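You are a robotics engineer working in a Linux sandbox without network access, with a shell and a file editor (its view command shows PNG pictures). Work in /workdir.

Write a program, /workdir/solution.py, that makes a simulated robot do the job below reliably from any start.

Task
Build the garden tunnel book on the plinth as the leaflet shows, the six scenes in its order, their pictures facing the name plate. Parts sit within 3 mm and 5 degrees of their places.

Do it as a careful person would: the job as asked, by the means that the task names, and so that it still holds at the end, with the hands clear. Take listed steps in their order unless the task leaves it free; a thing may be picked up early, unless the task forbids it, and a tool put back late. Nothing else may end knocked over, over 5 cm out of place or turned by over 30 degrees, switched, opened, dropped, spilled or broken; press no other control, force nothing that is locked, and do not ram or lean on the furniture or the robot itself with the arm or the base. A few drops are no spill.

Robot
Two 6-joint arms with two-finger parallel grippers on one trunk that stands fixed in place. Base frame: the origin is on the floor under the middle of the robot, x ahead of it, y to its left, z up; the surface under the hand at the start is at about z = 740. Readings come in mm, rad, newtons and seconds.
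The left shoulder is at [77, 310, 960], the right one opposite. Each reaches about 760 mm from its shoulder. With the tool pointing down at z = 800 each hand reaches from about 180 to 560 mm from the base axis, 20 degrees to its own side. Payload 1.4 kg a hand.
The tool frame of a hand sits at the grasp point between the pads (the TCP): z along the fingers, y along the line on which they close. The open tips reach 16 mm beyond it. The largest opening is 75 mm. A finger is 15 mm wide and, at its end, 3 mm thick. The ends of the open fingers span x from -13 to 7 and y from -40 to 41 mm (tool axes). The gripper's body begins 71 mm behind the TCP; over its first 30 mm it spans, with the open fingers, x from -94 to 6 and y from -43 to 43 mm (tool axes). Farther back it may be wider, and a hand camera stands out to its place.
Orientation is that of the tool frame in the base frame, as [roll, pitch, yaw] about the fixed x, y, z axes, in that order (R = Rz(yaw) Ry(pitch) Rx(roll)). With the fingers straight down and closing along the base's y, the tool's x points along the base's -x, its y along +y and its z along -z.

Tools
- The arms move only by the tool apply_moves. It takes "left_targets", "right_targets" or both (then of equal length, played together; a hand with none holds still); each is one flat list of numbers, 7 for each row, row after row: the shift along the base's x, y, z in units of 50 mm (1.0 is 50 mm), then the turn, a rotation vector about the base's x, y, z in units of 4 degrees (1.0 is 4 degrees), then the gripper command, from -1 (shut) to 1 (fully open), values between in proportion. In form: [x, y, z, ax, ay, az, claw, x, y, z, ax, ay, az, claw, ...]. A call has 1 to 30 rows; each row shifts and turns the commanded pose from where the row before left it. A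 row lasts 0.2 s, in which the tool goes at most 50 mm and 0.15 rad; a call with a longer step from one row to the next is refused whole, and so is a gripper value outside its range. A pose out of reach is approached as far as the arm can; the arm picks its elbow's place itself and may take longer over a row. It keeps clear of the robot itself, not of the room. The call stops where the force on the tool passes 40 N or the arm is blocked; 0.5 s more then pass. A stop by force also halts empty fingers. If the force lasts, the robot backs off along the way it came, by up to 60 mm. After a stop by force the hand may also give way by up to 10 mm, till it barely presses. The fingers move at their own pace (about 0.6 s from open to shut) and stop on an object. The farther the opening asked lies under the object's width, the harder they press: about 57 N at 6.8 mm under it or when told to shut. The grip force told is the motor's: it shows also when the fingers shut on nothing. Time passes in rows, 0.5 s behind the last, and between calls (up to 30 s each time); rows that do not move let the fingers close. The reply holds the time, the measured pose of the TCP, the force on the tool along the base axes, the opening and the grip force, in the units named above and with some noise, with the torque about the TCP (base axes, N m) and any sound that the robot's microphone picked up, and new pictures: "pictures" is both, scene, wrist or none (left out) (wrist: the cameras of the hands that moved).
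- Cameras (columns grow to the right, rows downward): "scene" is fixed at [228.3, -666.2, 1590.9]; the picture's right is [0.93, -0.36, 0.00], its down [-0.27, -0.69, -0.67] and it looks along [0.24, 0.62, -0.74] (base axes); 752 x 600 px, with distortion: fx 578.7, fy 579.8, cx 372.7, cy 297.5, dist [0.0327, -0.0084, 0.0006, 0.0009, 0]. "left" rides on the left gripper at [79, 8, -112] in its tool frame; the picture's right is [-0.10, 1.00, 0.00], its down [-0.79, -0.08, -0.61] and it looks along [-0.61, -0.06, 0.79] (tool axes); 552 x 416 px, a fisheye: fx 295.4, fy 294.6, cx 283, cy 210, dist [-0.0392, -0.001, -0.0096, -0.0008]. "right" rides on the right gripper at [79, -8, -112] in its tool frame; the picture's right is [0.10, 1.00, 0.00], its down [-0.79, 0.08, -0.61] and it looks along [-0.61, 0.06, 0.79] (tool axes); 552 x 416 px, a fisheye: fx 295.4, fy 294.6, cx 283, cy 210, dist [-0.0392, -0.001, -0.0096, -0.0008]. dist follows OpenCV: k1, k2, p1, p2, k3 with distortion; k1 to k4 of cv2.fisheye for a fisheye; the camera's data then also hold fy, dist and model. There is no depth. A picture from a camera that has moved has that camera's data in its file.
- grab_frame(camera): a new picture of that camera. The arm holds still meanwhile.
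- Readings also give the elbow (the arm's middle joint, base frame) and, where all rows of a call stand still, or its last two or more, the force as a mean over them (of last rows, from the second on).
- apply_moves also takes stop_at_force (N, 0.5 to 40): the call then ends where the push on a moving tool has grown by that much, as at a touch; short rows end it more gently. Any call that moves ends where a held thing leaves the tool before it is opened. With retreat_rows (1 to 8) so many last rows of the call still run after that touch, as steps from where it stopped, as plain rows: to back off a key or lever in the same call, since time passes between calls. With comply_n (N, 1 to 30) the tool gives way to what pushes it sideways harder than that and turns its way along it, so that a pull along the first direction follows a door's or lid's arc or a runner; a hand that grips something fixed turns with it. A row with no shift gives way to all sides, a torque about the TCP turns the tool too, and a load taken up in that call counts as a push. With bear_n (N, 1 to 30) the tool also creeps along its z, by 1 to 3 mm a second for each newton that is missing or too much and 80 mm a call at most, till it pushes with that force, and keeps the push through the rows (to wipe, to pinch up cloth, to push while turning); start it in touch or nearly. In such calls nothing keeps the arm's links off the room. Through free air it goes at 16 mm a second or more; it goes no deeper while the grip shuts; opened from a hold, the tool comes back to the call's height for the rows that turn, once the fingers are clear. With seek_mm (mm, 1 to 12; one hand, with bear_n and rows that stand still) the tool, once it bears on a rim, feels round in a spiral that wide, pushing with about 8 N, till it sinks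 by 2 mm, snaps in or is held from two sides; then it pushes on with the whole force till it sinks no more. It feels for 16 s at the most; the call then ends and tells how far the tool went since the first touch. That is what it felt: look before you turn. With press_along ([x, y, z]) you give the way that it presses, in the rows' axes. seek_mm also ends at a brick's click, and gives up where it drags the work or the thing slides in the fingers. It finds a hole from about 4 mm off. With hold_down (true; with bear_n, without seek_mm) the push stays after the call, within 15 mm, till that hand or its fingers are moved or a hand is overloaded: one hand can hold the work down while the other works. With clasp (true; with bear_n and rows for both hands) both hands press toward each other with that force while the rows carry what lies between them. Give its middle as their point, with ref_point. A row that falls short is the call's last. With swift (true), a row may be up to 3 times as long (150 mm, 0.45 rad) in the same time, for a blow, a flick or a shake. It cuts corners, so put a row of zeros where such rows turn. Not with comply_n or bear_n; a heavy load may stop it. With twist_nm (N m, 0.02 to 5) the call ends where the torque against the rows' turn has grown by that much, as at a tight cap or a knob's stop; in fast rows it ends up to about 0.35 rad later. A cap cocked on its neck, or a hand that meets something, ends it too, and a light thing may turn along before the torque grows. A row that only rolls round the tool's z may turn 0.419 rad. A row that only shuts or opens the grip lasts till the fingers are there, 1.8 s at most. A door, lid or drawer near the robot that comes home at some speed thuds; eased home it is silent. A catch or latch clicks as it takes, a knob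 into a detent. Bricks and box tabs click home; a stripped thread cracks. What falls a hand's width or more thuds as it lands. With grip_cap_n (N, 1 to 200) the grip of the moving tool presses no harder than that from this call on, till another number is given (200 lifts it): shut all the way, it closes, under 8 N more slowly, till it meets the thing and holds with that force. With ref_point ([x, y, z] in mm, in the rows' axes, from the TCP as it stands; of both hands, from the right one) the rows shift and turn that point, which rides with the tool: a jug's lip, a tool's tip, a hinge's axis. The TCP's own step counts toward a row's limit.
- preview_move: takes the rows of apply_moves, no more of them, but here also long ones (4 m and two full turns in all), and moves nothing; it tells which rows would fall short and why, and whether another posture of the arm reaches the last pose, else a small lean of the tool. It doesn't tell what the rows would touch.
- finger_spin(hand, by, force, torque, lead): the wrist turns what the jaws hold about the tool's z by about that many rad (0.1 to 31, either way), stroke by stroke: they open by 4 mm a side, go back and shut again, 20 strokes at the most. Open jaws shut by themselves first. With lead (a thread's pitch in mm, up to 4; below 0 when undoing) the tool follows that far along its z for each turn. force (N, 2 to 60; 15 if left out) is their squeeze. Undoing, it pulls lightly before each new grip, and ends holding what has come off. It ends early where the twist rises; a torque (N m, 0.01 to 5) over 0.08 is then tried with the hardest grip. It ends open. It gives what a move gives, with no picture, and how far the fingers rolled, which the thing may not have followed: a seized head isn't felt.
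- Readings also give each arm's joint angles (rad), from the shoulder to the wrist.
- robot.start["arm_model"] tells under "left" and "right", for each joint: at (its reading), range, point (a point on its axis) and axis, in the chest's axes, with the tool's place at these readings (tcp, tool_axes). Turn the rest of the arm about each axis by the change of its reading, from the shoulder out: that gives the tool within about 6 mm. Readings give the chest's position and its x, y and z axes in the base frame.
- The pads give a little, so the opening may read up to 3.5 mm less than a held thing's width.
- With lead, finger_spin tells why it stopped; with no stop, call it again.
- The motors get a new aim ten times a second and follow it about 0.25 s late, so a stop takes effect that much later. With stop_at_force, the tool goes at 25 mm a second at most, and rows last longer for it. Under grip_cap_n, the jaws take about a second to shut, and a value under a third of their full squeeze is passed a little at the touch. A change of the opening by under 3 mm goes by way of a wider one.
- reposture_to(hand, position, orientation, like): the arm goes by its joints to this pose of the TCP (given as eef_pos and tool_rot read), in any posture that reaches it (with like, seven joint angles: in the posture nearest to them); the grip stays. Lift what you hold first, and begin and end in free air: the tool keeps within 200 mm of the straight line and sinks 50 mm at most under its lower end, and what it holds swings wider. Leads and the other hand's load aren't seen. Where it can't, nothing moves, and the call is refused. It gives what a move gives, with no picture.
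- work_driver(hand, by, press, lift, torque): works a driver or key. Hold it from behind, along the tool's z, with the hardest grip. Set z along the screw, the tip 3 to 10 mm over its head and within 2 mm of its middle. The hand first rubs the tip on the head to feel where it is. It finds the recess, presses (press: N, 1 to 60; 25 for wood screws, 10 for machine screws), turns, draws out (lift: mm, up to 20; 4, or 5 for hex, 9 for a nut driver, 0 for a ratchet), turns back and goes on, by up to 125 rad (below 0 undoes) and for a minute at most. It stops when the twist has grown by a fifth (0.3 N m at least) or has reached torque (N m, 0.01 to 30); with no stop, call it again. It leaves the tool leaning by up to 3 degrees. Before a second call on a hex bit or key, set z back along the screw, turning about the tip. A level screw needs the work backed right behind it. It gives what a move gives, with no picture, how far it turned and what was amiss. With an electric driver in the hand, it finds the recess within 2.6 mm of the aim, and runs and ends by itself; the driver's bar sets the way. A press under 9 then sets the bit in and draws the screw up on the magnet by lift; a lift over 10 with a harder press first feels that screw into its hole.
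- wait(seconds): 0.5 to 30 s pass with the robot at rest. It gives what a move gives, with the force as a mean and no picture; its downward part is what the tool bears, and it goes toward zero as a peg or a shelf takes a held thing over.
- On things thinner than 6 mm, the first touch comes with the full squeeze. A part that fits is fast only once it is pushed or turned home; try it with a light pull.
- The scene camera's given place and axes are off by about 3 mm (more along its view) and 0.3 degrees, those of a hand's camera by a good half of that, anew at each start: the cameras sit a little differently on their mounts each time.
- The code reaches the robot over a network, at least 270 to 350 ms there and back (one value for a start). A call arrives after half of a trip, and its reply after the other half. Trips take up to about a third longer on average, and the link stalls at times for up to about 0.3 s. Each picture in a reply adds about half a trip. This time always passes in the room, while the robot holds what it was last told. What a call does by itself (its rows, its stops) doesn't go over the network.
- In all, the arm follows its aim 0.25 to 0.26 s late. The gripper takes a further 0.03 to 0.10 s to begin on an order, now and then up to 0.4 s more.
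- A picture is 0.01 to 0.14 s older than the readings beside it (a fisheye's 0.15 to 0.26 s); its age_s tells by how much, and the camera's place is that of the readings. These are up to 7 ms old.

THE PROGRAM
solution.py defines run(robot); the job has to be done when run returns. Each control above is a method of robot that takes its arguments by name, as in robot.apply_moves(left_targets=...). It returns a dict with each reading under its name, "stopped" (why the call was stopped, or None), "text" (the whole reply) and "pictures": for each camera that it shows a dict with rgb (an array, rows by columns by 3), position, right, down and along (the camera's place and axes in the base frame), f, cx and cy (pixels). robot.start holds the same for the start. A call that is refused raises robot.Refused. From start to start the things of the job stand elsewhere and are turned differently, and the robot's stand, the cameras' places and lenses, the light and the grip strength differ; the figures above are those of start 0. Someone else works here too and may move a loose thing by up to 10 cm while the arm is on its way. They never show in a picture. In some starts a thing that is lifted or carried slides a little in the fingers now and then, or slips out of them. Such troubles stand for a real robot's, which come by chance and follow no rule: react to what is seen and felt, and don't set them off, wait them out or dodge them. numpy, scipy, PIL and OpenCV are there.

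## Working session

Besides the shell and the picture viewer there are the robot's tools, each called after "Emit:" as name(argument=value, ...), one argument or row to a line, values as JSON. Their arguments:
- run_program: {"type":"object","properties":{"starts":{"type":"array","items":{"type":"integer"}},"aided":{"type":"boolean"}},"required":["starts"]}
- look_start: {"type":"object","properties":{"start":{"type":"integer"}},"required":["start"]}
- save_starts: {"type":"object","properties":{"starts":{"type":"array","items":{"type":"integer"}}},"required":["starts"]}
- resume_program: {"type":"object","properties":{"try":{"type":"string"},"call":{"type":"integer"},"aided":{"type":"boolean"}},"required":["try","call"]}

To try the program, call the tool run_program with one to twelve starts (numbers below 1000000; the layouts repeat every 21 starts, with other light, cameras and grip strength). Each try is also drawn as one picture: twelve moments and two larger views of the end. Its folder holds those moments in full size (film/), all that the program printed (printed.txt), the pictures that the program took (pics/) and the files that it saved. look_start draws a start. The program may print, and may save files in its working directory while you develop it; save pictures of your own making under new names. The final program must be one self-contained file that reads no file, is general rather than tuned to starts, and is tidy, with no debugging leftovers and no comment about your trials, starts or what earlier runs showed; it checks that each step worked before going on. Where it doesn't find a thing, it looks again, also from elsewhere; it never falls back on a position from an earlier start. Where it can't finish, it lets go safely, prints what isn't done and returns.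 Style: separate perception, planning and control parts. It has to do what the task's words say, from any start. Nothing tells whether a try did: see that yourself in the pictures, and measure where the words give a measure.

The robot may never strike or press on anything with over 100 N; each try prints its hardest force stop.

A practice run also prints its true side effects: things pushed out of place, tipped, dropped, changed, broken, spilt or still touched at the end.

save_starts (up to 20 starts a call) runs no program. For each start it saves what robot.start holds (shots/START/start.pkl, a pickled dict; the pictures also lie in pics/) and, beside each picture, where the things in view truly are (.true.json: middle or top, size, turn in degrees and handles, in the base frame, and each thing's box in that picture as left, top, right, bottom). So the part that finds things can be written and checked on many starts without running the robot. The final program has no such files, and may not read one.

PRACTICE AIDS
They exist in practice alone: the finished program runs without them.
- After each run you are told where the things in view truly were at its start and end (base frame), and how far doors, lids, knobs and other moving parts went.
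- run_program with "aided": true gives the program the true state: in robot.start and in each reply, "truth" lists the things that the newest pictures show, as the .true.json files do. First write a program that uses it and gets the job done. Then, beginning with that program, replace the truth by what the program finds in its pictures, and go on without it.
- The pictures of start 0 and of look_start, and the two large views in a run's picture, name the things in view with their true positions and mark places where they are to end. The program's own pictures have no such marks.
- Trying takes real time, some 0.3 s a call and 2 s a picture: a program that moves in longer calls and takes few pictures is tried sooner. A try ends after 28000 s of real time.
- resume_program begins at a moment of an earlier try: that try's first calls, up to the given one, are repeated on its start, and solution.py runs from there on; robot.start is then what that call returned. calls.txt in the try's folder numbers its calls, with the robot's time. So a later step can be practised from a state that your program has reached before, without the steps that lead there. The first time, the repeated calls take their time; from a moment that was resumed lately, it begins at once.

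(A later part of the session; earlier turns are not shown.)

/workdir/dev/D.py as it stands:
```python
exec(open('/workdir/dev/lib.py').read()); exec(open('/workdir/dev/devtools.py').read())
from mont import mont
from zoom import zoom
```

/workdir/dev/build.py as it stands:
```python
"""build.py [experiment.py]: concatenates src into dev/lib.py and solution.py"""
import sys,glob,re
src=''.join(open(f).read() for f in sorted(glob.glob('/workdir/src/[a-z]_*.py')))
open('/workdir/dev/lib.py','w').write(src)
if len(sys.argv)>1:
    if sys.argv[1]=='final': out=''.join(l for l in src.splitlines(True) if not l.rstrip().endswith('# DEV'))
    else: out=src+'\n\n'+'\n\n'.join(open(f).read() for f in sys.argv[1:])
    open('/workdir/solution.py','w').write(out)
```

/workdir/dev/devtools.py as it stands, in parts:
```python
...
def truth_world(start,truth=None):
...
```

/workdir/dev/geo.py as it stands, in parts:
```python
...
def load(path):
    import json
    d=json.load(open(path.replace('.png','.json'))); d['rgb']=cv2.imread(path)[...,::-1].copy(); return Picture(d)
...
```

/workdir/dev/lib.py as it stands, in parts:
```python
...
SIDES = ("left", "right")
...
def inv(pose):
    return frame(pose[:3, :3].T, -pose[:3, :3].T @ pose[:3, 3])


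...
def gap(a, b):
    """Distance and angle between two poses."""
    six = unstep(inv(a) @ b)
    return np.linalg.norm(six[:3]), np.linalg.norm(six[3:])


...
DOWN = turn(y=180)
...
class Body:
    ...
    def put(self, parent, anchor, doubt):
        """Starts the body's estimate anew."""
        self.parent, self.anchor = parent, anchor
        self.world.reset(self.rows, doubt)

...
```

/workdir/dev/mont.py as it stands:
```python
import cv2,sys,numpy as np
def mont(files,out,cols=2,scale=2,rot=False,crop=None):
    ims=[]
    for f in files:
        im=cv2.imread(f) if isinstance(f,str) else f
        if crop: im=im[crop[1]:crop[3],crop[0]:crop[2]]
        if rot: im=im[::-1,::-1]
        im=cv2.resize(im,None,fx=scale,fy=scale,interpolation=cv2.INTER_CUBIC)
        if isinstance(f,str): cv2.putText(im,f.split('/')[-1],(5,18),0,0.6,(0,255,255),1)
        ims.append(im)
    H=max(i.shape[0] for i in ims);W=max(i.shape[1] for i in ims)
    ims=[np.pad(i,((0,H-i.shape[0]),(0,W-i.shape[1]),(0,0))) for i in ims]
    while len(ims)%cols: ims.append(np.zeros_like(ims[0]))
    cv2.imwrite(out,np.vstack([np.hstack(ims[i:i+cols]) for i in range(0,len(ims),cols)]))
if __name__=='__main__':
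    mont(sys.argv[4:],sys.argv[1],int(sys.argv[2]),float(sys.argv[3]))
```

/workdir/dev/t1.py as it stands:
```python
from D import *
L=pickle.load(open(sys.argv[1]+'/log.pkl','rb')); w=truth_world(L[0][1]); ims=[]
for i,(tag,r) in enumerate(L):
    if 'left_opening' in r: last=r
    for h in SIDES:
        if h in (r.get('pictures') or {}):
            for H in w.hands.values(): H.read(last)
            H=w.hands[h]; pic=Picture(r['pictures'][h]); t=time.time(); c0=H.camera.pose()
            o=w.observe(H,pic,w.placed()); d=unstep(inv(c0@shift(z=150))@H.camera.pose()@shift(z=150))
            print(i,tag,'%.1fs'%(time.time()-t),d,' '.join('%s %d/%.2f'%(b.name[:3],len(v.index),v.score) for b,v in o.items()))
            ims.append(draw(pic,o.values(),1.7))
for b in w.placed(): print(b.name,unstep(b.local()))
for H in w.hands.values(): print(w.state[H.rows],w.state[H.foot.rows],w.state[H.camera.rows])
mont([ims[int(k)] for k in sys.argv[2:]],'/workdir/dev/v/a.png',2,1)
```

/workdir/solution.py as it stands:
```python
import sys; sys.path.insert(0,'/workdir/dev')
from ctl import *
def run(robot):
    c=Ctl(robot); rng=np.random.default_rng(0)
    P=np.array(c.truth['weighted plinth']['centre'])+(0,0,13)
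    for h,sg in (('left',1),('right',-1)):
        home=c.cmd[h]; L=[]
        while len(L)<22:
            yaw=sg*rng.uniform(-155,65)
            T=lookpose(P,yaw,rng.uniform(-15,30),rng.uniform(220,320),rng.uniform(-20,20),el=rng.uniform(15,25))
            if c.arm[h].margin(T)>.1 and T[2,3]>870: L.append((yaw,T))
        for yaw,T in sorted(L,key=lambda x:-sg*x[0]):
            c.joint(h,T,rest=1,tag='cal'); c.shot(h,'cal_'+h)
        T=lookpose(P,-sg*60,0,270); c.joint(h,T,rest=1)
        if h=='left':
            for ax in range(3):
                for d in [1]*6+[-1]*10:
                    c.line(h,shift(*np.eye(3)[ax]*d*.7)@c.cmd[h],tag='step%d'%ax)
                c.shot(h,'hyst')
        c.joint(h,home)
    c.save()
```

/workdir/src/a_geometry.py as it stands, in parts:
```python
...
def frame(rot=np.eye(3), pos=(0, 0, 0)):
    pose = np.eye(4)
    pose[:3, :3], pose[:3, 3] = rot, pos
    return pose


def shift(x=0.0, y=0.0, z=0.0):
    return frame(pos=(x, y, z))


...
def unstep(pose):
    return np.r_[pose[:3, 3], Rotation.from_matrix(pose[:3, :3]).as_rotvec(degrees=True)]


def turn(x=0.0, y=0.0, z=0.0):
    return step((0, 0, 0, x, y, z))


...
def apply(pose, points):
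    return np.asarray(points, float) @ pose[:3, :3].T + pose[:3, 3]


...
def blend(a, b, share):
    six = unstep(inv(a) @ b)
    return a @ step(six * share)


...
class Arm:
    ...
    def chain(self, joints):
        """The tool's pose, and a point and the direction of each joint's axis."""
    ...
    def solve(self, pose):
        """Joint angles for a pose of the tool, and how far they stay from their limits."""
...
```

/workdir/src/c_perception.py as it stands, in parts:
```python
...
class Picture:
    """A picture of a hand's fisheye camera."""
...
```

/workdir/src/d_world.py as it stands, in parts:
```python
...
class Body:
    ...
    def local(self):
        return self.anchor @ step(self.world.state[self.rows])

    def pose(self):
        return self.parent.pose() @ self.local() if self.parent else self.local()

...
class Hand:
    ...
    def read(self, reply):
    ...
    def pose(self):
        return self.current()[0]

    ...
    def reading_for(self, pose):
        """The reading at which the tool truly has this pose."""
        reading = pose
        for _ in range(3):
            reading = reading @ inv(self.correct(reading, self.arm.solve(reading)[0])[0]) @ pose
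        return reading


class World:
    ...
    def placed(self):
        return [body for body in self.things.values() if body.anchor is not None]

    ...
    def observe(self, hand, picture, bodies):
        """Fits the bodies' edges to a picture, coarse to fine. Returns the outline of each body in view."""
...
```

View /workdir/dev/v/a.png

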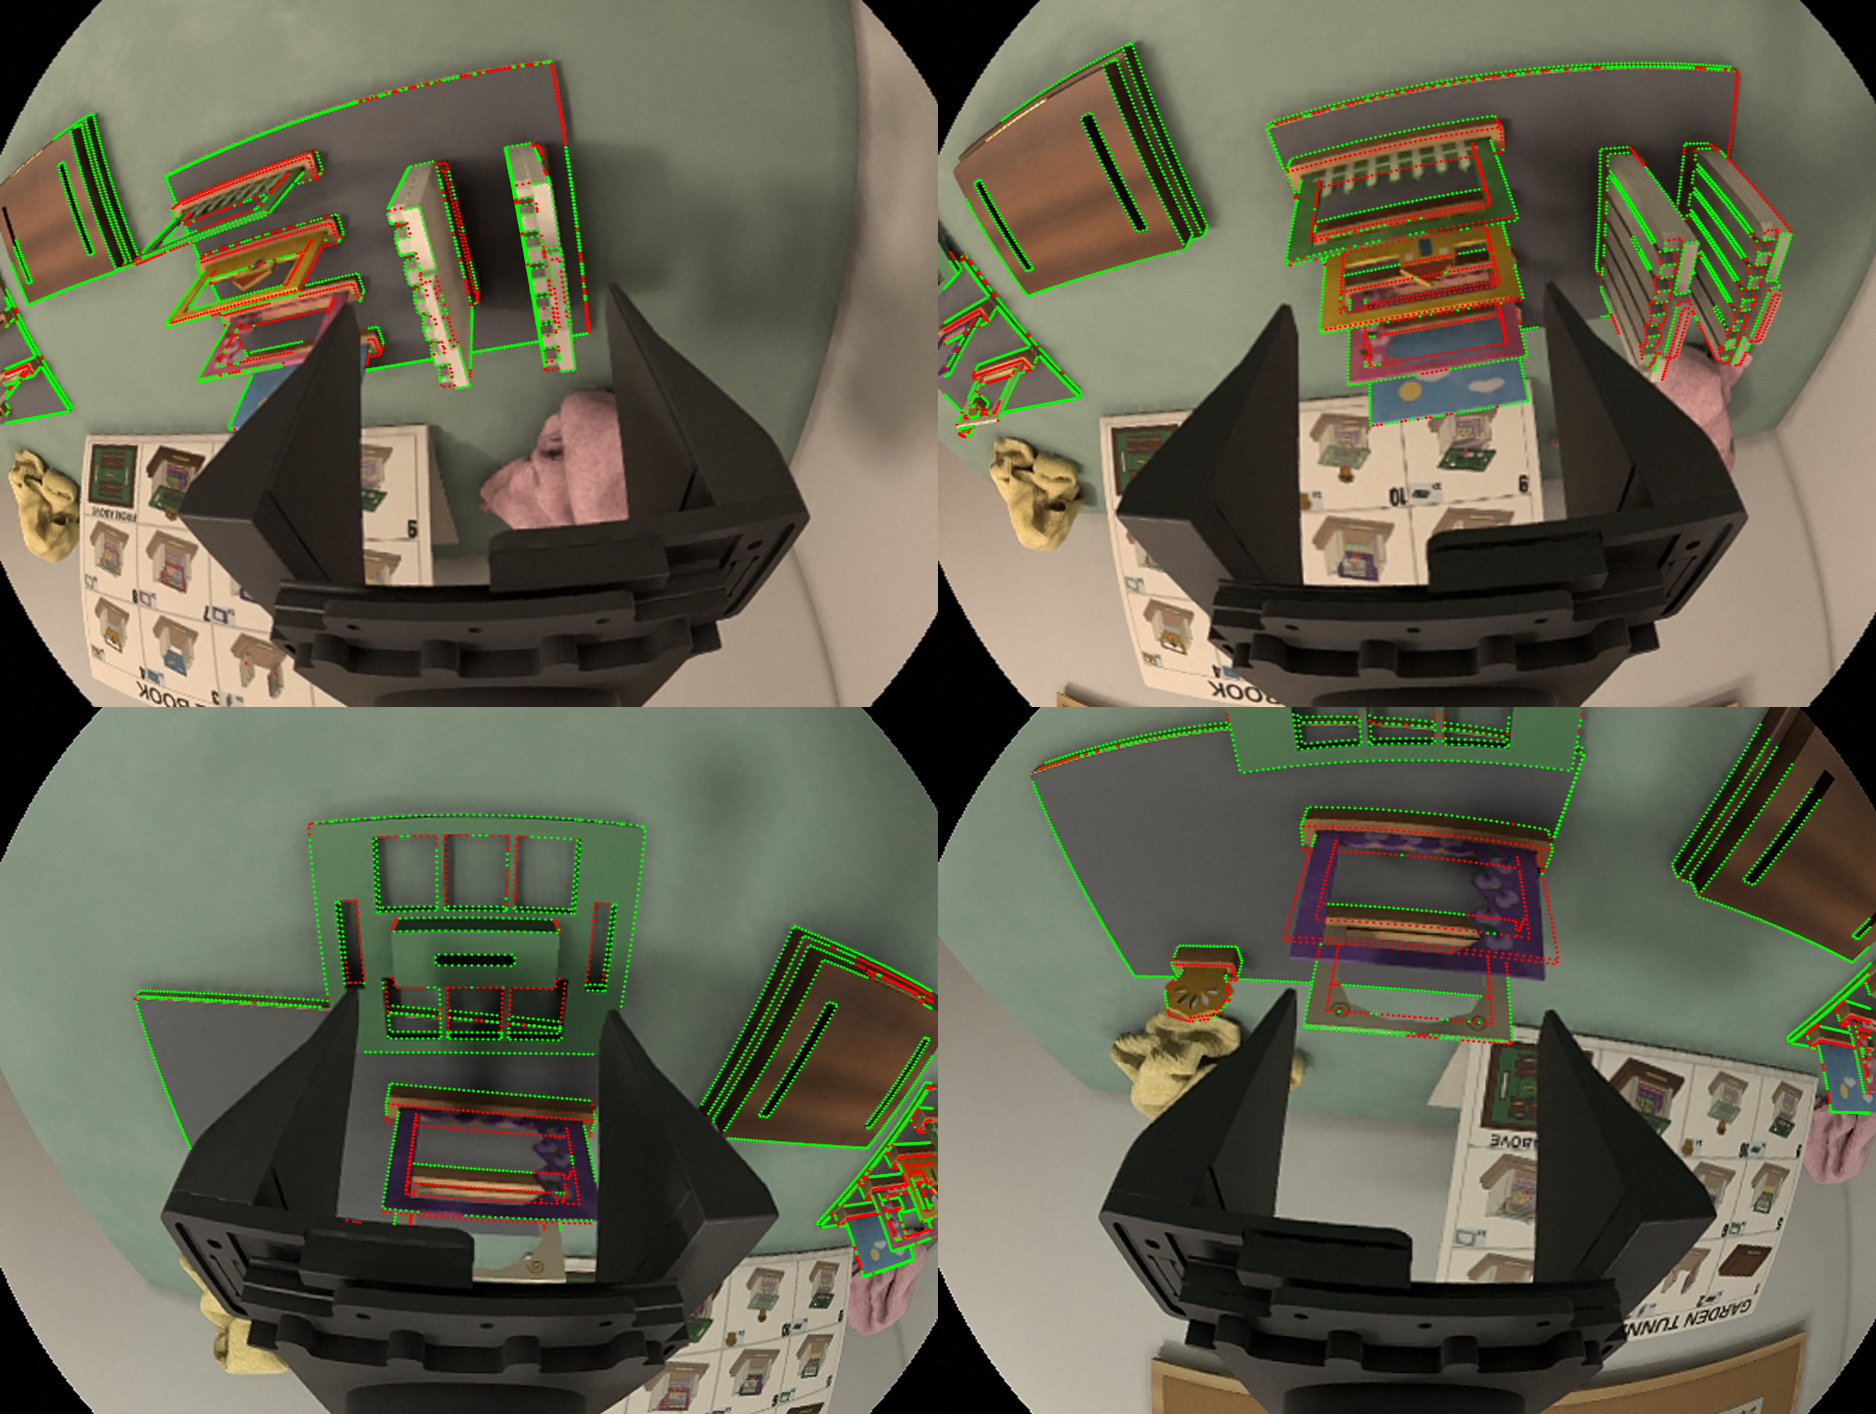

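```bash
cd /workdir; grep step runs/005_start7/printed.txt | cut -c1-125; python dev/t1.py runs/005_start7 2 5 13 18 | cut -c1-75 | awk 'NR%2==0 || /hyst/' | head -32; python - <<'E'
import pickle
L=pickle.load(open('/workdir/runs/005_start7/log.pkl','rb'))
print(L[1][1]['text'][:1500])
for t,r in L:
    if t=='step1': print(r['left_joint angles'])
E
```

```text
step0 left t 56.9 cmd [354.15  66.4  898.7 ] err [ 0.25 -0.9   0.2 ] [-0.15 -0.19 -0.42] F [-2.6, 2.3, 0.6] op 75.0 0.1 stop 
step0 left t 58.0 cmd [354.85  66.4  898.7 ] err [ 0.45 -1.4  -0.4 ] [-0.2  -0.22 -0.42] F [-3.0, 2.3, -1.5] op 75.0 0.1 stop
step0 left t 59.0 cmd [355.55  66.4  898.7 ] err [ 0.15 -1.1  -0.  ] [-0.2  -0.22 -0.31] F [-2.5, 1.2, -0.9] op 75.0 0.1 stop
step0 left t 60.1 cmd [356.25  66.4  898.7 ] err [ 0.05 -1.5   0.4 ] [-0.1  -0.16 -0.31] F [-1.8, 2.5, 0.5] op 75.0 0.1 stop 
step0 left t 61.1 cmd [356.95  66.4  898.7 ] err [-0.65 -1.5   0.5 ] [-0.2  -0.22 -0.31] F [-2.6, 2.7, -0.8] op 75.0 0.0 stop
step0 left t 62.2 cmd [357.65  66.4  898.7 ] err [ 0.65 -1.5  -0.  ] [-0.1  -0.16 -0.19] F [-2.9, 2.2, -0.7] op 75.0 0.0 stop
step0 left t 63.2 cmd [356.95  66.4  898.7 ] err [ 1.05 -1.9   0.2 ] [-0.2  -0.22 -0.19] F [-1.8, 0.6, -0.8] op 75.0 0.0 stop
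step0 left t 64.3 cmd [356.25  66.4  898.7 ] err [ 0.75 -1.1  -0.9 ] [-0.05 -0.14 -0.19] F [0.7, -1.9, 0.5] op 75.0 0.1 stop 
step0 left t 65.3 cmd [355.55  66.4  898.7 ] err [ 0.05 -1.1  -0.9 ] [ 0.11  0.04 -0.31] F [2.5, -1.6, -0.3] op 75.0 0.2 stop
step0 left t 66.4 cmd [354.85  66.4  898.7 ] err [ 0.05 -0.5  -1.  ] [ 0.11  0.04 -0.31] F [2.3, -2.7, -0.3] op 75.0 0.1 stop
step0 left t 67.5 cmd [354.15  66.4  898.7 ] err [ 0.45 -0.8  -1.  ] [ 0.08  0.09 -0.42] F [1.6, -1.4, -0.4] op 75.0 0.1 stop
step0 left t 68.5 cmd [353.45  66.4  898.7 ] err [ 0.25 -0.2  -1.  ] [ 0.13  0.11 -0.42] F [3.2, -1.6, -0.3] op 75.0 0.1 stop
step0 left t 69.6 cmd [352.75  66.4  898.7 ] err [ 0.15  0.2  -1.  ] [ 0.17  0.27 -0.42] F [1.8, -1.6, 0.6] op 75.0 0.1 stop 
step0 left t 70.7 cmd [352.05  66.4  898.7 ] err [-0.65  0.1  -1.  ] [ 0.17  0.27 -0.42] F [2.1, -2.5, -0.2] op 75.0 0.0 stop
step0 left t 71.7 cmd [351.35  66.4  898.7 ] err [-0.75  0.6  -0.9 ] [ 0.17  0.27 -0.42] F [4.3, -2.3, 0.2] op 75.0 0.0 stop 
step0 left t 72.8 cmd [350.65  66.4  898.7 ] err [-0.45  0.3  -0.9 ] [ 0.3   0.28 -0.37] F [2.5, -1.8, 0.7] op 75.0 0.0 stop 
step1 left t 74.3 cmd [350.65  67.1  898.7 ] err [-0.95 -0.   -0.8 ] [ 0.2   0.22 -0.48] F [2.7, -1.4, 0.3] op 75.0 0.1 stop 
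step1 left t 75.4 cmd [350.65  67.8  898.7 ] err [-0.25  0.1  -0.6 ] [ 0.2   0.22 -0.31] F [3.1, -2.2, 1.0] op 75.0 0.0 stop 
step1 left t 76.5 cmd [350.65  68.5  898.7 ] err [-0.75 -0.3  -0.6 ] [ 0.2   0.22 -0.31] F [1.9, -1.6, 0.9] op 75.0 0.1 stop 
step1 left t 77.5 cmd [350.65  69.2  898.7 ] err [-1.15 -0.1  -1.2 ] [ 0.2   0.22 -0.31] F [2.9, -1.7, 0.2] op 75.0 0.0 stop 
step1 left t 78.5 cmd [350.65  69.9  898.7 ] err [-1.25 -0.1  -1.  ] [ 0.2   0.22 -0.19] F [2.4, -2.5, 0.5] op 75.0 0.2 stop 
step1 left t 79.6 cmd [350.65  70.6  898.7 ] err [-1.85 -0.2  -0.7 ] [ 0.3   0.28 -0.19] F [2.9, -2.1, 0.9] op 75.0 0.0 stop 
step1 left t 80.6 cmd [350.65  69.9  898.7 ] err [-1.85  0.5  -0.7 ] [ 0.3   0.28 -0.19] F [3.2, -2.8, 0.0] op 75.0 0.1 stop 
step1 left t 81.7 cmd [350.65  69.2  898.7 ] err [-1.55  0.7  -0.6 ] [ 0.2   0.22 -0.19] F [-1.1, 1.2, 0.0] op 75.0 0.1 stop 
step1 left t 82.7 cmd [350.65  68.5  898.7 ] err [-1.45  0.4   0.2 ] [ 0.09  0.08 -0.31] F [-1.0, 1.6, -2.3] op 75.0 0.1 stop
step1 left t 83.8 cmd [350.65  67.8  898.7 ] err [-1.25  0.1   0.5 ] [-0.02  0.03 -0.42] F [-2.4, 1.7, -0.4] op 75.0 0.0 stop
step1 left t 84.8 cmd [350.65  67.1  898.7 ] err [-1.15  0.3   0.2 ] [-0.02  0.03 -0.42] F [-1.5, 2.3, -0.5] op 75.0 0.1 stop
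step1 left t 86.0 cmd [350.65  66.4  898.7 ] err [-0.55  0.5  -0.1 ] [-0.02  0.03 -0.42] F [-3.2, 3.7, -0.6] op 75.0 0.1 stop
step1 left t 87.0 cmd [350.65  65.7  898.7 ] err [ 0.15  0.6  -0.1 ] [-0.05 -0.14 -0.42] F [-2.1, 1.9, 0.3] op 75.0 0.1 stop 
step1 left t 88.1 cmd [350.65  65.   898.7 ] err [ 0.05 -0.2   0.4 ] [-0.15 -0.19 -0.42] F [-1.6, 2.4, 0.2] op 75.0 0.0 stop 
step1 left t 89.1 cmd [350.65  64.3  898.7 ] err [ 0.05  0.4  -0.  ] [-0.05 -0.14 -0.42] F [-1.8, 3.6, -0.1] op 75.0 0.0 stop
step1 left t 90.2 cmd [350.65  63.6  898.7 ] err [ 0.25 -0.7   0.6 ] [-0.15 -0.19 -0.42] F [-2.0, 1.1, 0.2] op 75.0 0.1 stop 
step2 left t 91.7 cmd [350.65  63.6  899.4 ] err [ 0.25 -0.8  -0.1 ] [-0.15 -0.19 -0.42] F [-3.0, 1.2, -0.5] op 75.0 0.0 stop
step2 left t 92.7 cmd [350.65  63.6  900.1 ] err [ 0.35 -0.3  -0.  ] [-0.05 -0.14 -0.42] F [-1.2, 1.4, -0.2] op 75.0 0.1 stop
step2 left t 93.8 cmd [350.65  63.6  900.8 ] err [ 0.35 -0.3  -0.7 ] [-0.15 -0.19 -0.42] F [-1.7, 0.9, -0.7] op 75.0 0.1 stop
step2 left t 94.8 cmd [350.65  63.6  901.5 ] err [ 0.85 -0.7  -0.1 ] [-0.2  -0.22 -0.42] F [-1.5, -0.4, -0.1] op 75.0 0.1 sto
step2 left t 95.9 cmd [350.65  63.6  902.2 ] err [ 0.75 -0.5  -0.  ] [-0.15 -0.19 -0.42] F [-1.2, 2.0, -1.4] op 75.0 0.1 stop
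step2 left t 96.9 cmd [350.65  63.6  902.9 ] err [ 0.85 -0.5  -0.6 ] [-0.15 -0.19 -0.42] F [-2.4, 0.7, -0.7] op 75.0 0.1 stop
step2 left t 98.0 cmd [350.65  63.6  902.2 ] err [ 0.85 -0.6   0.1 ] [-0.15 -0.19 -0.42] F [-1.3, 0.2, -0.7] op 75.0 0.1 stop
step2 left t 99.0 cmd [350.65  63.6  901.5 ] err [ 0.95 -0.5   0.4 ] [-0.1  -0.16 -0.31] F [0.2, 0.3, 1.1] op 75.0 0.0 stop N
step2 left t 100.1 cmd [350.65  63.6  900.8 ] err [ 0.85 -0.4   1.1 ] [-0.1  -0.16 -0.31] F [0.8, -0.8, 0.2] op 75.0 0.1 stop
step2 left t 101.1 cmd [350.65  63.6  900.1 ] err [-0.45 -0.4   0.6 ] [ 0.02 -0.03 -0.42] F [-2.2, 3.1, -0.1] op 75.0 0.1 sto
step2 left t 102.2 cmd [350.65  63.6  899.4 ] err [-0.35 -0.5   1.1 ] [ 0.05 -0.08 -0.42] F [0.6, -0.3, 1.2] op 75.0 0.1 stop
step2 left t 103.2 cmd [350.65  63.6  898.7 ] err [-0.35 -0.2   0.7 ] [ 0.05 -0.08 -0.42] F [-0.1, -1.1, 1.1] op 75.0 0.0 sto
step2 left t 104.3 cmd [350.65  63.6  898.  ] err [-0.35 -0.2   1.3 ] [ 0.02 -0.03 -0.42] F [-0.6, -0.4, 0.6] op 75.0 0.0 sto
step2 left t 105.4 cmd [350.65  63.6  897.3 ] err [-0.15  0.4   1.4 ] [ 0.02 -0.03 -0.31] F [-0.3, -0.5, 0.8] op 75.0 0.0 sto
step2 left t 106.4 cmd [350.65  63.6  896.6 ] err [-0.05 -0.    0.8 ] [ 0.12  0.03 -0.31] F [0.0, 1.4, 0.1] op 75.0 0.0 stop 
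step2 left t 107.5 cmd [350.65  63.6  895.9 ] err [-0.75  0.1   0.4 ] [ 0.12  0.03 -0.31] F [1.3, 0.0, 1.5] op 75.0 0.0 stop 
0 start 0.6s [-5.01  0.76  3.28 -2.2  -0.23  2.1 ] pli 382/0.93 lbo 409/0.4
4 cal_left 0.3s [ 0.54  1.32  1.19 -0.2   0.22  0.19] pli 340/0.99 lbo 495/
8 cal_left 0.3s [ 0.39  0.13  0.03 -0.01  0.05  0.16] pli 494/0.95 lbo 230/
12 cal_left 0.4s [ 0.28 -0.41  0.08 -0.12 -0.12 -0.21] pli 535/0.99 lbo 702
16 cal_left 0.4s [ 0.3  -1.38 -0.74  0.05 -0.03  0.22] pli 536/0.98 lbo 116
20 cal_left 0.3s [ 1.22  0.53  0.03 -0.08  0.2   0.08] pli 394/0.91 lbo 780
24 cal_left 0.3s [-0.39  0.49  0.44 -0.04 -0.15  0.31] pli 558/0.83 lbo 799
28 cal_left 0.3s [-0.22  0.71  0.24 -0.24  0.04  0.04] pli 710/0.82 lbo 684
32 cal_left 0.3s [ 1.27  0.07  0.1  -0.04  0.27  0.09] pli 709/0.94 lbo 439
36 cal_left 0.2s [ 0.47 -0.67  0.06  0.03  0.06 -0.01] pli 580/0.82 lbo 411
40 cal_left 0.2s [ 0.3  -0.09  1.37  0.06 -0.21  0.04] pli 711/0.91 rbo 823
44 cal_left 0.2s [ 0.03  0.51 -0.27  0.02 -0.1   0.15] pli 357/0.99 lbo 39/
62 hyst 0.2s [ 0.83 -0.72  0.11  0.07  0.08 -0.09] pli 482/0.87 lbo 556/0.4
79 hyst 0.2s [ 0.57  0.35 -0.17 -0.11  0.09 -0.02] pli 486/0.88 lbo 521/0.3
96 hyst 0.2s [-0.34 -0.3  -0.08  0.07 -0.11 -0.01] pli 483/0.85 lbo 468/0.4
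99 cal_right 0.6s [-3.49 -6.81 -0.13 -0.71 -0.38 -0.53] pli 424/0.88 lbo 99
103 cal_right 0.4s [-0.05 -0.66 -0.79  0.34  0.05 -0.02] pli 535/0.99 lbo 8
107 cal_right 0.4s [-0.08  0.66  0.53 -0.16 -0.12  0.04] pli 534/0.95 lbo 1
111 cal_right 0.2s [-0.17 -0.    0.08  0.04 -0.07  0.02] pli 538/0.97 lbo 1
115 cal_right 0.4s [ 0.27  0.14  0.28 -0.05 -0.09  0.18] pli 449/0.98 lbo 9
119 cal_right 0.3s [-0.52 -0.45  0.1   0.12 -0.1   0.03] pli 542/0.98 lbo 7
123 cal_right 0.3s [-0.64  0.35 -0.67  0.   -0.15 -0.05] pli 607/0.88 lbo 6
127 cal_right 0.5s [ 0.38  0.22  0.54  0.03  0.01 -0.05] pli 550/0.92 lbo 4
131 cal_right 0.3s [-0.68 -0.58 -0.67  0.14 -0.16  0.01] pli 601/0.93 lbo 6
135 cal_right 0.3s [ 0.16  0.24  0.34  0.02 -0.07 -0.06] pli 680/0.87 lbo 9
139 cal_right 0.3s [ 0.38 -0.11  0.44 -0.02 -0.    0.09] pli 419/0.99 lbo 1
plinth [371.11  35.2  739.79   0.02   0.19  -4.49]
rboard [ 534.64 -204.95  740.15    0.04    0.03  -78.68]
wall1 [-50.65  -0.2    7.92  -0.04   0.58  -0.18]
green [ 70.52 -66.49   8.82  -3.76  -0.11  -0.24]
pink [70.6  22.45  9.05 -2.89  0.01 -0.28]
purple [-72.25 -43.39   8.48   3.6   -0.02   0.11]
time_s: 3.7
left_eef_pos: [320.9, -19.1, 908.6]
left_tool_rot: [3.107, 0.209, -2.355]
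left_ft_force: [-1.7, 2.6, -0.4]
left_wrist_torque: [0.01, 0.02, -0.02]
left_opening: 75.0
left_gripper_force: 0.1
left_joint angles: [0.864, 0.604, 0.0, 1.299, 1.292, 1.777, 1.66]
left_elbow: [169.9, 170.9, 1177.1]
right_eef_pos: [266.0, -454.4, 964.3]
right_tool_rot: [-3.134, -0.004, 3.137]
right_ft_force: [-0.9, -0.6, 0.2]
right_wrist_torque: [-0.03, -0.02, -0.01]
right_opening: 75.0
right_gripper_force: 0.1
right_joint angles: [-0.55, 0.086, 0.0, 1.799, 1.257, 1.578, -0.545]
right_elbow: [96.0, -321.9, 1223.1]
left joints allow a turn about the tool's z of: [3.84, -0.349]
chest position: [-0.2, 0.0, 959.9]
chest axes: [[1.0, 0.0, 0.0], [0.0, 1.0, 0.0], [0.0, 0.0, 1.0]]
[0.717, 0.585, 0.0, 1.396, 1.168, 1.571, -0.339]
[0.714, 0.583, 0.0, 1.396, 1.168, 1.571, -0.339]
[0.714, 0.581, 0.0, 1.4, 1.166, 1.571, -0.339]
[0.714, 0.579, 0.0, 1.405, 1.162, 1.571, -0.339]
[0.712, 0.576, 0.0, 1.408, 1.162, 1.571, -0.339]
[0.712, 0.574, 0.0, 1.412, 1.162, 1.571, -0.339]
[0.712, 0.574, 0.0, 1.412, 1.162, 1.571, -0.339]
[0.712, 0.574, 0.0, 1.408, 1.162, 1.571, -0.339]
[0.714, 0.574, 0.0, 1.405, 1.164, 1.571, -0.339]
[0.716, 0.576, 0.0, 1.403, 1.164, 1.571, -0.339]
[0.716, 0.576, 0.0, 1.401, 1.162, 1.571, -0.339]
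[0.716, 0.579, 0.0, 1.398, 1.164, 1.571, -0.339]
[0.717, 0.581, 0.0, 1.395, 1.164, 1.571, -0.337]
[0.719, 0.583, 0.0, 1.389, 1.164, 1.571, -0.335]
[0.719, 0.585, 0.0, 1.389, 1.164, 1.571, -0.335]
[0.723, 0.588, 0.0, 1.381, 1.168, 1.571, -0.332]
```

```bash
cd /workdir/src
cat > g_control.py <<'E'


# ---------------------------------------------------------------- control: moving and looking

class Driver:
    """Moves the hands to true poses and keeps the estimate up to date."""
    ROW_MM, ROW_DEG, OPEN = 40.0, 7.5, 75.0

    def __init__(self, robot, world):
        self.robot, self.world = robot, world
        self.jaws = {side: self.OPEN for side in SIDES}
        self.reply = robot.start

    def take(self, reply):
        self.reply = reply
        for hand in self.world.hands.values():
            hand.read(reply)

    def play(self, hand, readings, rest=0, **options):
        """Sends the steps along these readings. Returns why the arm stopped early, if it did."""
        claw = 2 * self.jaws[hand.side] / self.OPEN - 1
        rows = []
        for a, b in zip([hand.reading] + readings, readings):
            spin = Rotation.from_matrix(b[:3, :3] @ a[:3, :3].T).as_rotvec(degrees=True)
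            rows.append([*(b[:3, 3] - a[:3, 3]) / 50, *spin / 4, claw])
        rows += [[0] * 6 + [claw]] * rest
        for first in range(0, len(rows), 30):
            targets = {hand.side + "_targets": np.ravel(rows[first:first + 30]).tolist()}
            self.take(self.robot.apply_moves(**targets, **options))
            if self.reply["stopped"]:
                break
        return self.reply["stopped"]

    def line(self, hand, pose, pace=ROW_MM, **options):
        goal = hand.reading_for(pose)
        far, angle = gap(hand.reading, goal)
        count = int(max(far / pace, angle / self.ROW_DEG * self.ROW_MM / max(pace, 10))) + 1
        return self.play(hand, [blend(hand.reading, goal, (k + 1) / count) for k in range(count)], **options)

    def swing(self, hand, pose, **options):
        goal = hand.reading_for(pose)
        a, (b, room) = hand.arm.solve(hand.reading)[0], hand.arm.solve(goal)
        assert room > 0, (b, room)  # DEV
        for count in itertools.count(1):
            path = [hand.arm.chain(a + (b - a) * k / count)[0] for k in range(1, count)] + [goal]
            steps = np.array([gap(p, q) for p, q in zip([hand.reading] + path, path)])
            if (steps < (self.ROW_MM, self.ROW_DEG)).all():
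                return self.play(hand, path, **options)

    def grip(self, hand, opening, **options):
        self.jaws[hand.side] = opening
        self.play(hand, [], rest=2, **options)

    def snap(self, hand):
        return Picture(self.robot.grab_frame(camera=hand.side)["pictures"][hand.side])

    def look(self, hand, bodies=None):
        return self.world.observe(hand, self.snap(hand), bodies or self.world.placed())
E
cat >> ../dev/devtools.py <<'E'
class Rec:
    """robot wrapper that logs all calls"""
    def __init__(s,robot,n=0): s.r=robot; s.start=robot.start; s.Refused=robot.Refused; s.log=[('start',robot.start)]; s.last=robot.start; s.tag=''; s.n=n; s.truth=robot.start.get('truth'); s.t0=time.time()
    def __getattr__(s,k):
        def f(**kw):
            r=getattr(s.r,k)(**kw); s.n+=1
            if 'left_opening' in r: s.last=r
            s.log.append((s.tag,dict(s.last,pictures=r.get('pictures'),truth=r.get('truth'),call=k,kw=kw,n=s.n)))
            return r
        return f
    def save(s): pickle.dump(s.log,open('log.pkl','wb')); print('calls',s.n,'robot time',s.last['time_s'],'real',round(time.time()-s.t0))
def state(d,H):
    r=d.reply; s=H.side
    return 'pos %s F %s T %s op %s gf %s stop %s %s'%(H.pose()[:3,3],r[s+'_ft_force'],r[s+'_wrist_torque'],r[s+'_opening'],r[s+'_gripper_force'],r['stopped'],[l for l in r['text'].split('\n') if ':' not in l or 'sound' in l.lower() or 'reach' in l])
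def scores(o): return ' '.join('%s %d/%.2f'%(b.name,len(v.index),v.score) for b,v in o.items())
def lookpose(target,yaw,pitch,dist,roll=0,el=25):
    R=turn(z=yaw)@turn(y=-pitch)@turn(x=roll)@DOWN
    ray=apply(R,[-np.sin(np.radians(el)),0,np.cos(np.radians(el))])
    return frame(R[:3,:3],np.array(target)-dist*ray-apply(R,[79,0,-112]))
def room(H,T): return H.arm.solve(H.reading_for(T))[1]
def checkpoint(name,rec,w,d):
    pickle.dump(dict(n=rec.n,state=w.state,spread=w.spread,jaws=d.jaws,things={k:(getattr(b.parent,'name',getattr(b.parent,'side',None)),b.anchor) for k,b in w.things.items()},start=rec.start0 if 'start0' in rec.__dict__ else rec.start),open(name+'.ck','wb')); print('checkpoint',name,'call',rec.n)
def restore(path,robot):
    c=pickle.load(open(path,'rb')); w=truth_world(c['start']); rec=Rec(robot,c['n']); rec.start0=c['start']; d=Driver(rec,w); d.take(robot.start); d.jaws=c['jaws']
    w.state,w.spread=c['state'],c['spread']
    for k,(p,a) in c['things'].items(): w.things[k].parent=w.things.get(p) or w.hands.get(p); w.things[k].anchor=a
    return rec,w,d
def hold(w,H,b,doubt=(1,.5,1,.5,1,.5)):
    b.put(H,inv(H.pose())@b.pose(),doubt)
E
cat > ../dev/e1.py <<'E'
def run(robot):
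    rec=Rec(robot); w=truth_world(robot.start); d=Driver(rec,w); L,R=w.hands['left'],w.hands['right']; Th=w.things
    try:
        for H in (L,R): w.observe(H,Picture(robot.start['pictures'][H.side]),w.placed())
        homeL,homeR=L.pose(),R.pose()
        def view(H,T,tag):
            if room(H,T)<.03 or T[2,3]<872: print('skip',tag,room(H,T),T[2,3]); return
            rec.tag=tag; d.swing(H,T,rest=1); o=d.look(H); print(tag,T[:3,3],{b.name:round(float(v.score),2) for b,v in o.items() if b.name in ('plinth','lboard','rboard')})
        RB=Th['rboard'].pose(); LB=Th['lboard'].pose()
        for k,(p,yaw,pitch,dist,op) in enumerate([((-72,-43,45),0,25,260,75),((-72,23,45),45,10,250,50),((-72,23,45),95,0,250,30),((58,66,25),-10,22,270,20),((58,66,25),-50,15,270,10),((-72,-10,40),-70,0,260,0)]):
            d.jaws['right']=op; view(R,lookpose(apply(RB,p),yaw,pitch,dist),'rb%d'%k)
        d.jaws['right']=75; d.swing(R,homeR)
        for k,(p,yaw,pitch,dist,op) in enumerate([((-78,0,60),-75,0,260,75),((-78,0,60),0,20,250,50),((-78,0,60),70,0,250,30),((70,0,45),60,0,260,20),((70,-40,45),0,25,260,10),((70,0,45),-45,10,260,0),((70,0,45),-95,0,260,75)]):
            d.jaws['left']=op; view(L,lookpose(apply(LB,p),yaw,pitch,dist),'lb%d'%k)
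        # gripper seen by the other hand
        d.swing(L,shift(340,60,900)@turn(z=-90)@DOWN)
        d.swing(R,lookpose((340,70,935),90,50,210,el=25),rest=1)
        for yaw,op in ((-90,75),(-135,75),(0,75),(0,10),(45,10)):
            T=shift(340,60,900)@turn(z=yaw)@DOWN
            if room(L,T)<.03: print('no',yaw); continue
            d.jaws['left']=op; d.swing(L,T,rest=2); rec.tag='grip%d_%d'%(yaw,op); d.look(L); d.look(R)
        d.swing(R,homeR); d.jaws['left']=35
        W=Th['wall1']; G=lambda:W.pose()@shift(z=100)@turn(z=90)@DOWN
        d.swing(L,shift(z=45)@G(),rest=1); rec.tag='above'; print(scores(d.look(L)))
        d.line(L,shift(z=20)@G(),pace=15,rest=1); print(scores(d.look(L)))
        checkpoint('above',rec,w,d)
        d.line(L,G(),pace=10,rest=1); print(state(d,L)); print(scores(d.look(L)),unstep(inv(G())@L.pose()))
        d.grip(L,0,grip_cap_n=25); print(state(d,L)); rec.tag='gripped'; print(scores(d.look(L)),unstep(inv(G())@L.pose()))
        hold(w,L,W); T=L.pose()
        d.line(L,shift(z=25)@T,pace=6,rest=1); print(state(d,L)); rec.tag='lifted'; print(scores(d.look(L)),unstep(inv(shift(z=100)@turn(z=90)@DOWN)@inv(W.local())))
        checkpoint('lifted',rec,w,d)
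    finally: rec.save()
E
cd ..; python dev/build.py dev/devtools.py dev/e1.py
```

```text
(no output)
```

Emit:
run_program(
  starts=[10],
  aided=true,
)

```text
start 10: the program crashed; ended at 72 s after 43 calls; force stops 0; side effects: none; picture: runs/006_start10/film.png
truly, at the start (base frame, mm): weighted plinth middle [428.0, 11.0, 753.0], turned -93.0 degrees; grooved wall middle [535.0, 380.0, 799.0], turned -89.0 degrees; grooved wall middle [536.0, 325.0, 799.0], turned -89.0 degrees; blue sky scene middle [606.0, 210.0, 786.0], turned -89.0 degrees; yellow cottage scene middle [518.0, 209.0, 786.0], turned -89.0 degrees; green fence scene middle [474.0, 208.0, 786.0], turned -89.0 degrees; purple vine scene middle [484.0, -198.0, 786.0], turned -90.0 degrees; pink blossom scene middle [562.0, 209.0, 786.0], turned -89.0 degrees; cream arch scene middle [550.0, -198.0, 786.0], turned -90.0 degrees; pergola roof middle [393.0, -217.0, 756.0], turned -84.0 degrees; gold crest middle [596.0, -328.0, 772.0], turned -90.0 degrees; board for walls and scenes middle [537.0, 279.0, 751.0], turned -89.0 degrees; board for roof and scenes middle [530.0, -270.0, 750.0], turned -90.0 degrees
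truly, at the end (base frame, mm): weighted plinth middle [428.0, 11.0, 753.0], turned -93.0 degrees; grooved wall middle [535.0, 380.0, 799.0], turned -89.0 degrees; grooved wall middle [536.0, 325.0, 799.0], turned -89.0 degrees; blue sky scene middle [606.0, 210.0, 786.0], turned -89.0 degrees; yellow cottage scene middle [518.0, 209.0, 786.0], turned -89.0 degrees; green fence scene middle [474.0, 208.0, 786.0], turned -89.0 degrees; purple vine scene middle [484.0, -198.0, 786.0], turned -90.0 degrees; pink blossom scene middle [562.0, 209.0, 786.0], turned -89.0 degrees; cream arch scene middle [550.0, -198.0, 786.0], turned -90.0 degrees; pergola roof middle [393.0, -217.0, 756.0], turned -84.0 degrees; gold crest middle [596.0, -328.0, 772.0], turned -90.0 degrees; board for walls and scenes middle [537.0, 279.0, 751.0], turned -89.0 degrees; board for roof and scenes middle [530.0, -270.0, 750.0], turned -90.0 degrees; tunnel book leaflet middle [777.0, 55.0, 873.0], turned -95.0 degrees
rb0 [ 406.57 -198.11  884.03] {'plinth': 0.89, 'lboard': 0.59, 'rboard': 0.76}
rb1 [ 520.18 -230.54  893.23] {'plinth': 0.99, 'lboard': 0.69, 'rboard': 0.65}
skip rb2 -0.18364284667562925 899.5986183804373
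rb3 [ 515.17 -313.5   874.89] {'rboard': 0.65}
rb4 [ 552.31 -275.49  884.1 ] {'rboard': 0.83}
rb5 [ 509.24 -168.99  903.67] {'rboard': 0.53}
lb0 [527.84 386.9  923.64] {'plinth': 0.93, 'lboard': 0.67}
lb1 [471.6  357.07 898.55] {'plinth': 0.99, 'lboard': 0.5, 'rboard': 0.97}
lb2 [526.72 332.02 914.58] {'lboard': 0.73}
lb3 [522.66 182.34 908.64] {'lboard': 0.58}
lb4 [417.87 208.47 884.  ] {'plinth': 0.97, 'lboard': 0.66, 'rboard': 0.74}
lb5 [501.42 245.77 901.4 ] {'plinth': 1.0, 'lboard': 0.63, 'rboard': 0.88}
lb6 [540.79 239.85 908.64] {'plinth': 0.88, 'lboard': 0.73}
calls 43 robot time 71.9 real 152
Traceback (most recent call last):
  File "solution.py", line 743, in run
    d.swing(L,shift(z=45)@G(),rest=1); rec.tag='above'; print(scores(d.look(L)))
    ~~~~~~~^^^^^^^^^^^^^^^^^^^^^^^^^^
  File "solution.py", line 634, in swing
    assert room > 0, (b, room)  # DEV
           ^^^^^^^^
AssertionError: (array([-0.07,  1.23,  0.24,  1.65,  1.57,  0.03]), np.float64(-0.20725061207740048))
```

```bash
cd /workdir; ls runs/006_start10/pics | grep png | tr '\n' ' '; P=runs/006_start10/pics; python dev/mont.py dev/v/a.png 3 1.15 $(ls $P/*right.png | tail -4) $(ls $P/*left.png | tail -2);  python dev/mont.py dev/v/b.png 3 1.15 $(ls $P/*right.png | head -6 | tail -5) $(ls $P/*left.png | head -8 | tail -7)
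```

```text
000_left.png 000_right.png 000_scene.png 002_right.png 005_right.png 007_right.png 010_right.png 012_right.png 016_left.png 019_left.png 021_left.png 024_left.png 026_left.png 029_left.png 031_left.png 036_left.png 037_right.png 040_left.png 041_right.png 044_left.png 045_right.png 047_left.png 048_right.png 051_left.png 052_right.png 
```

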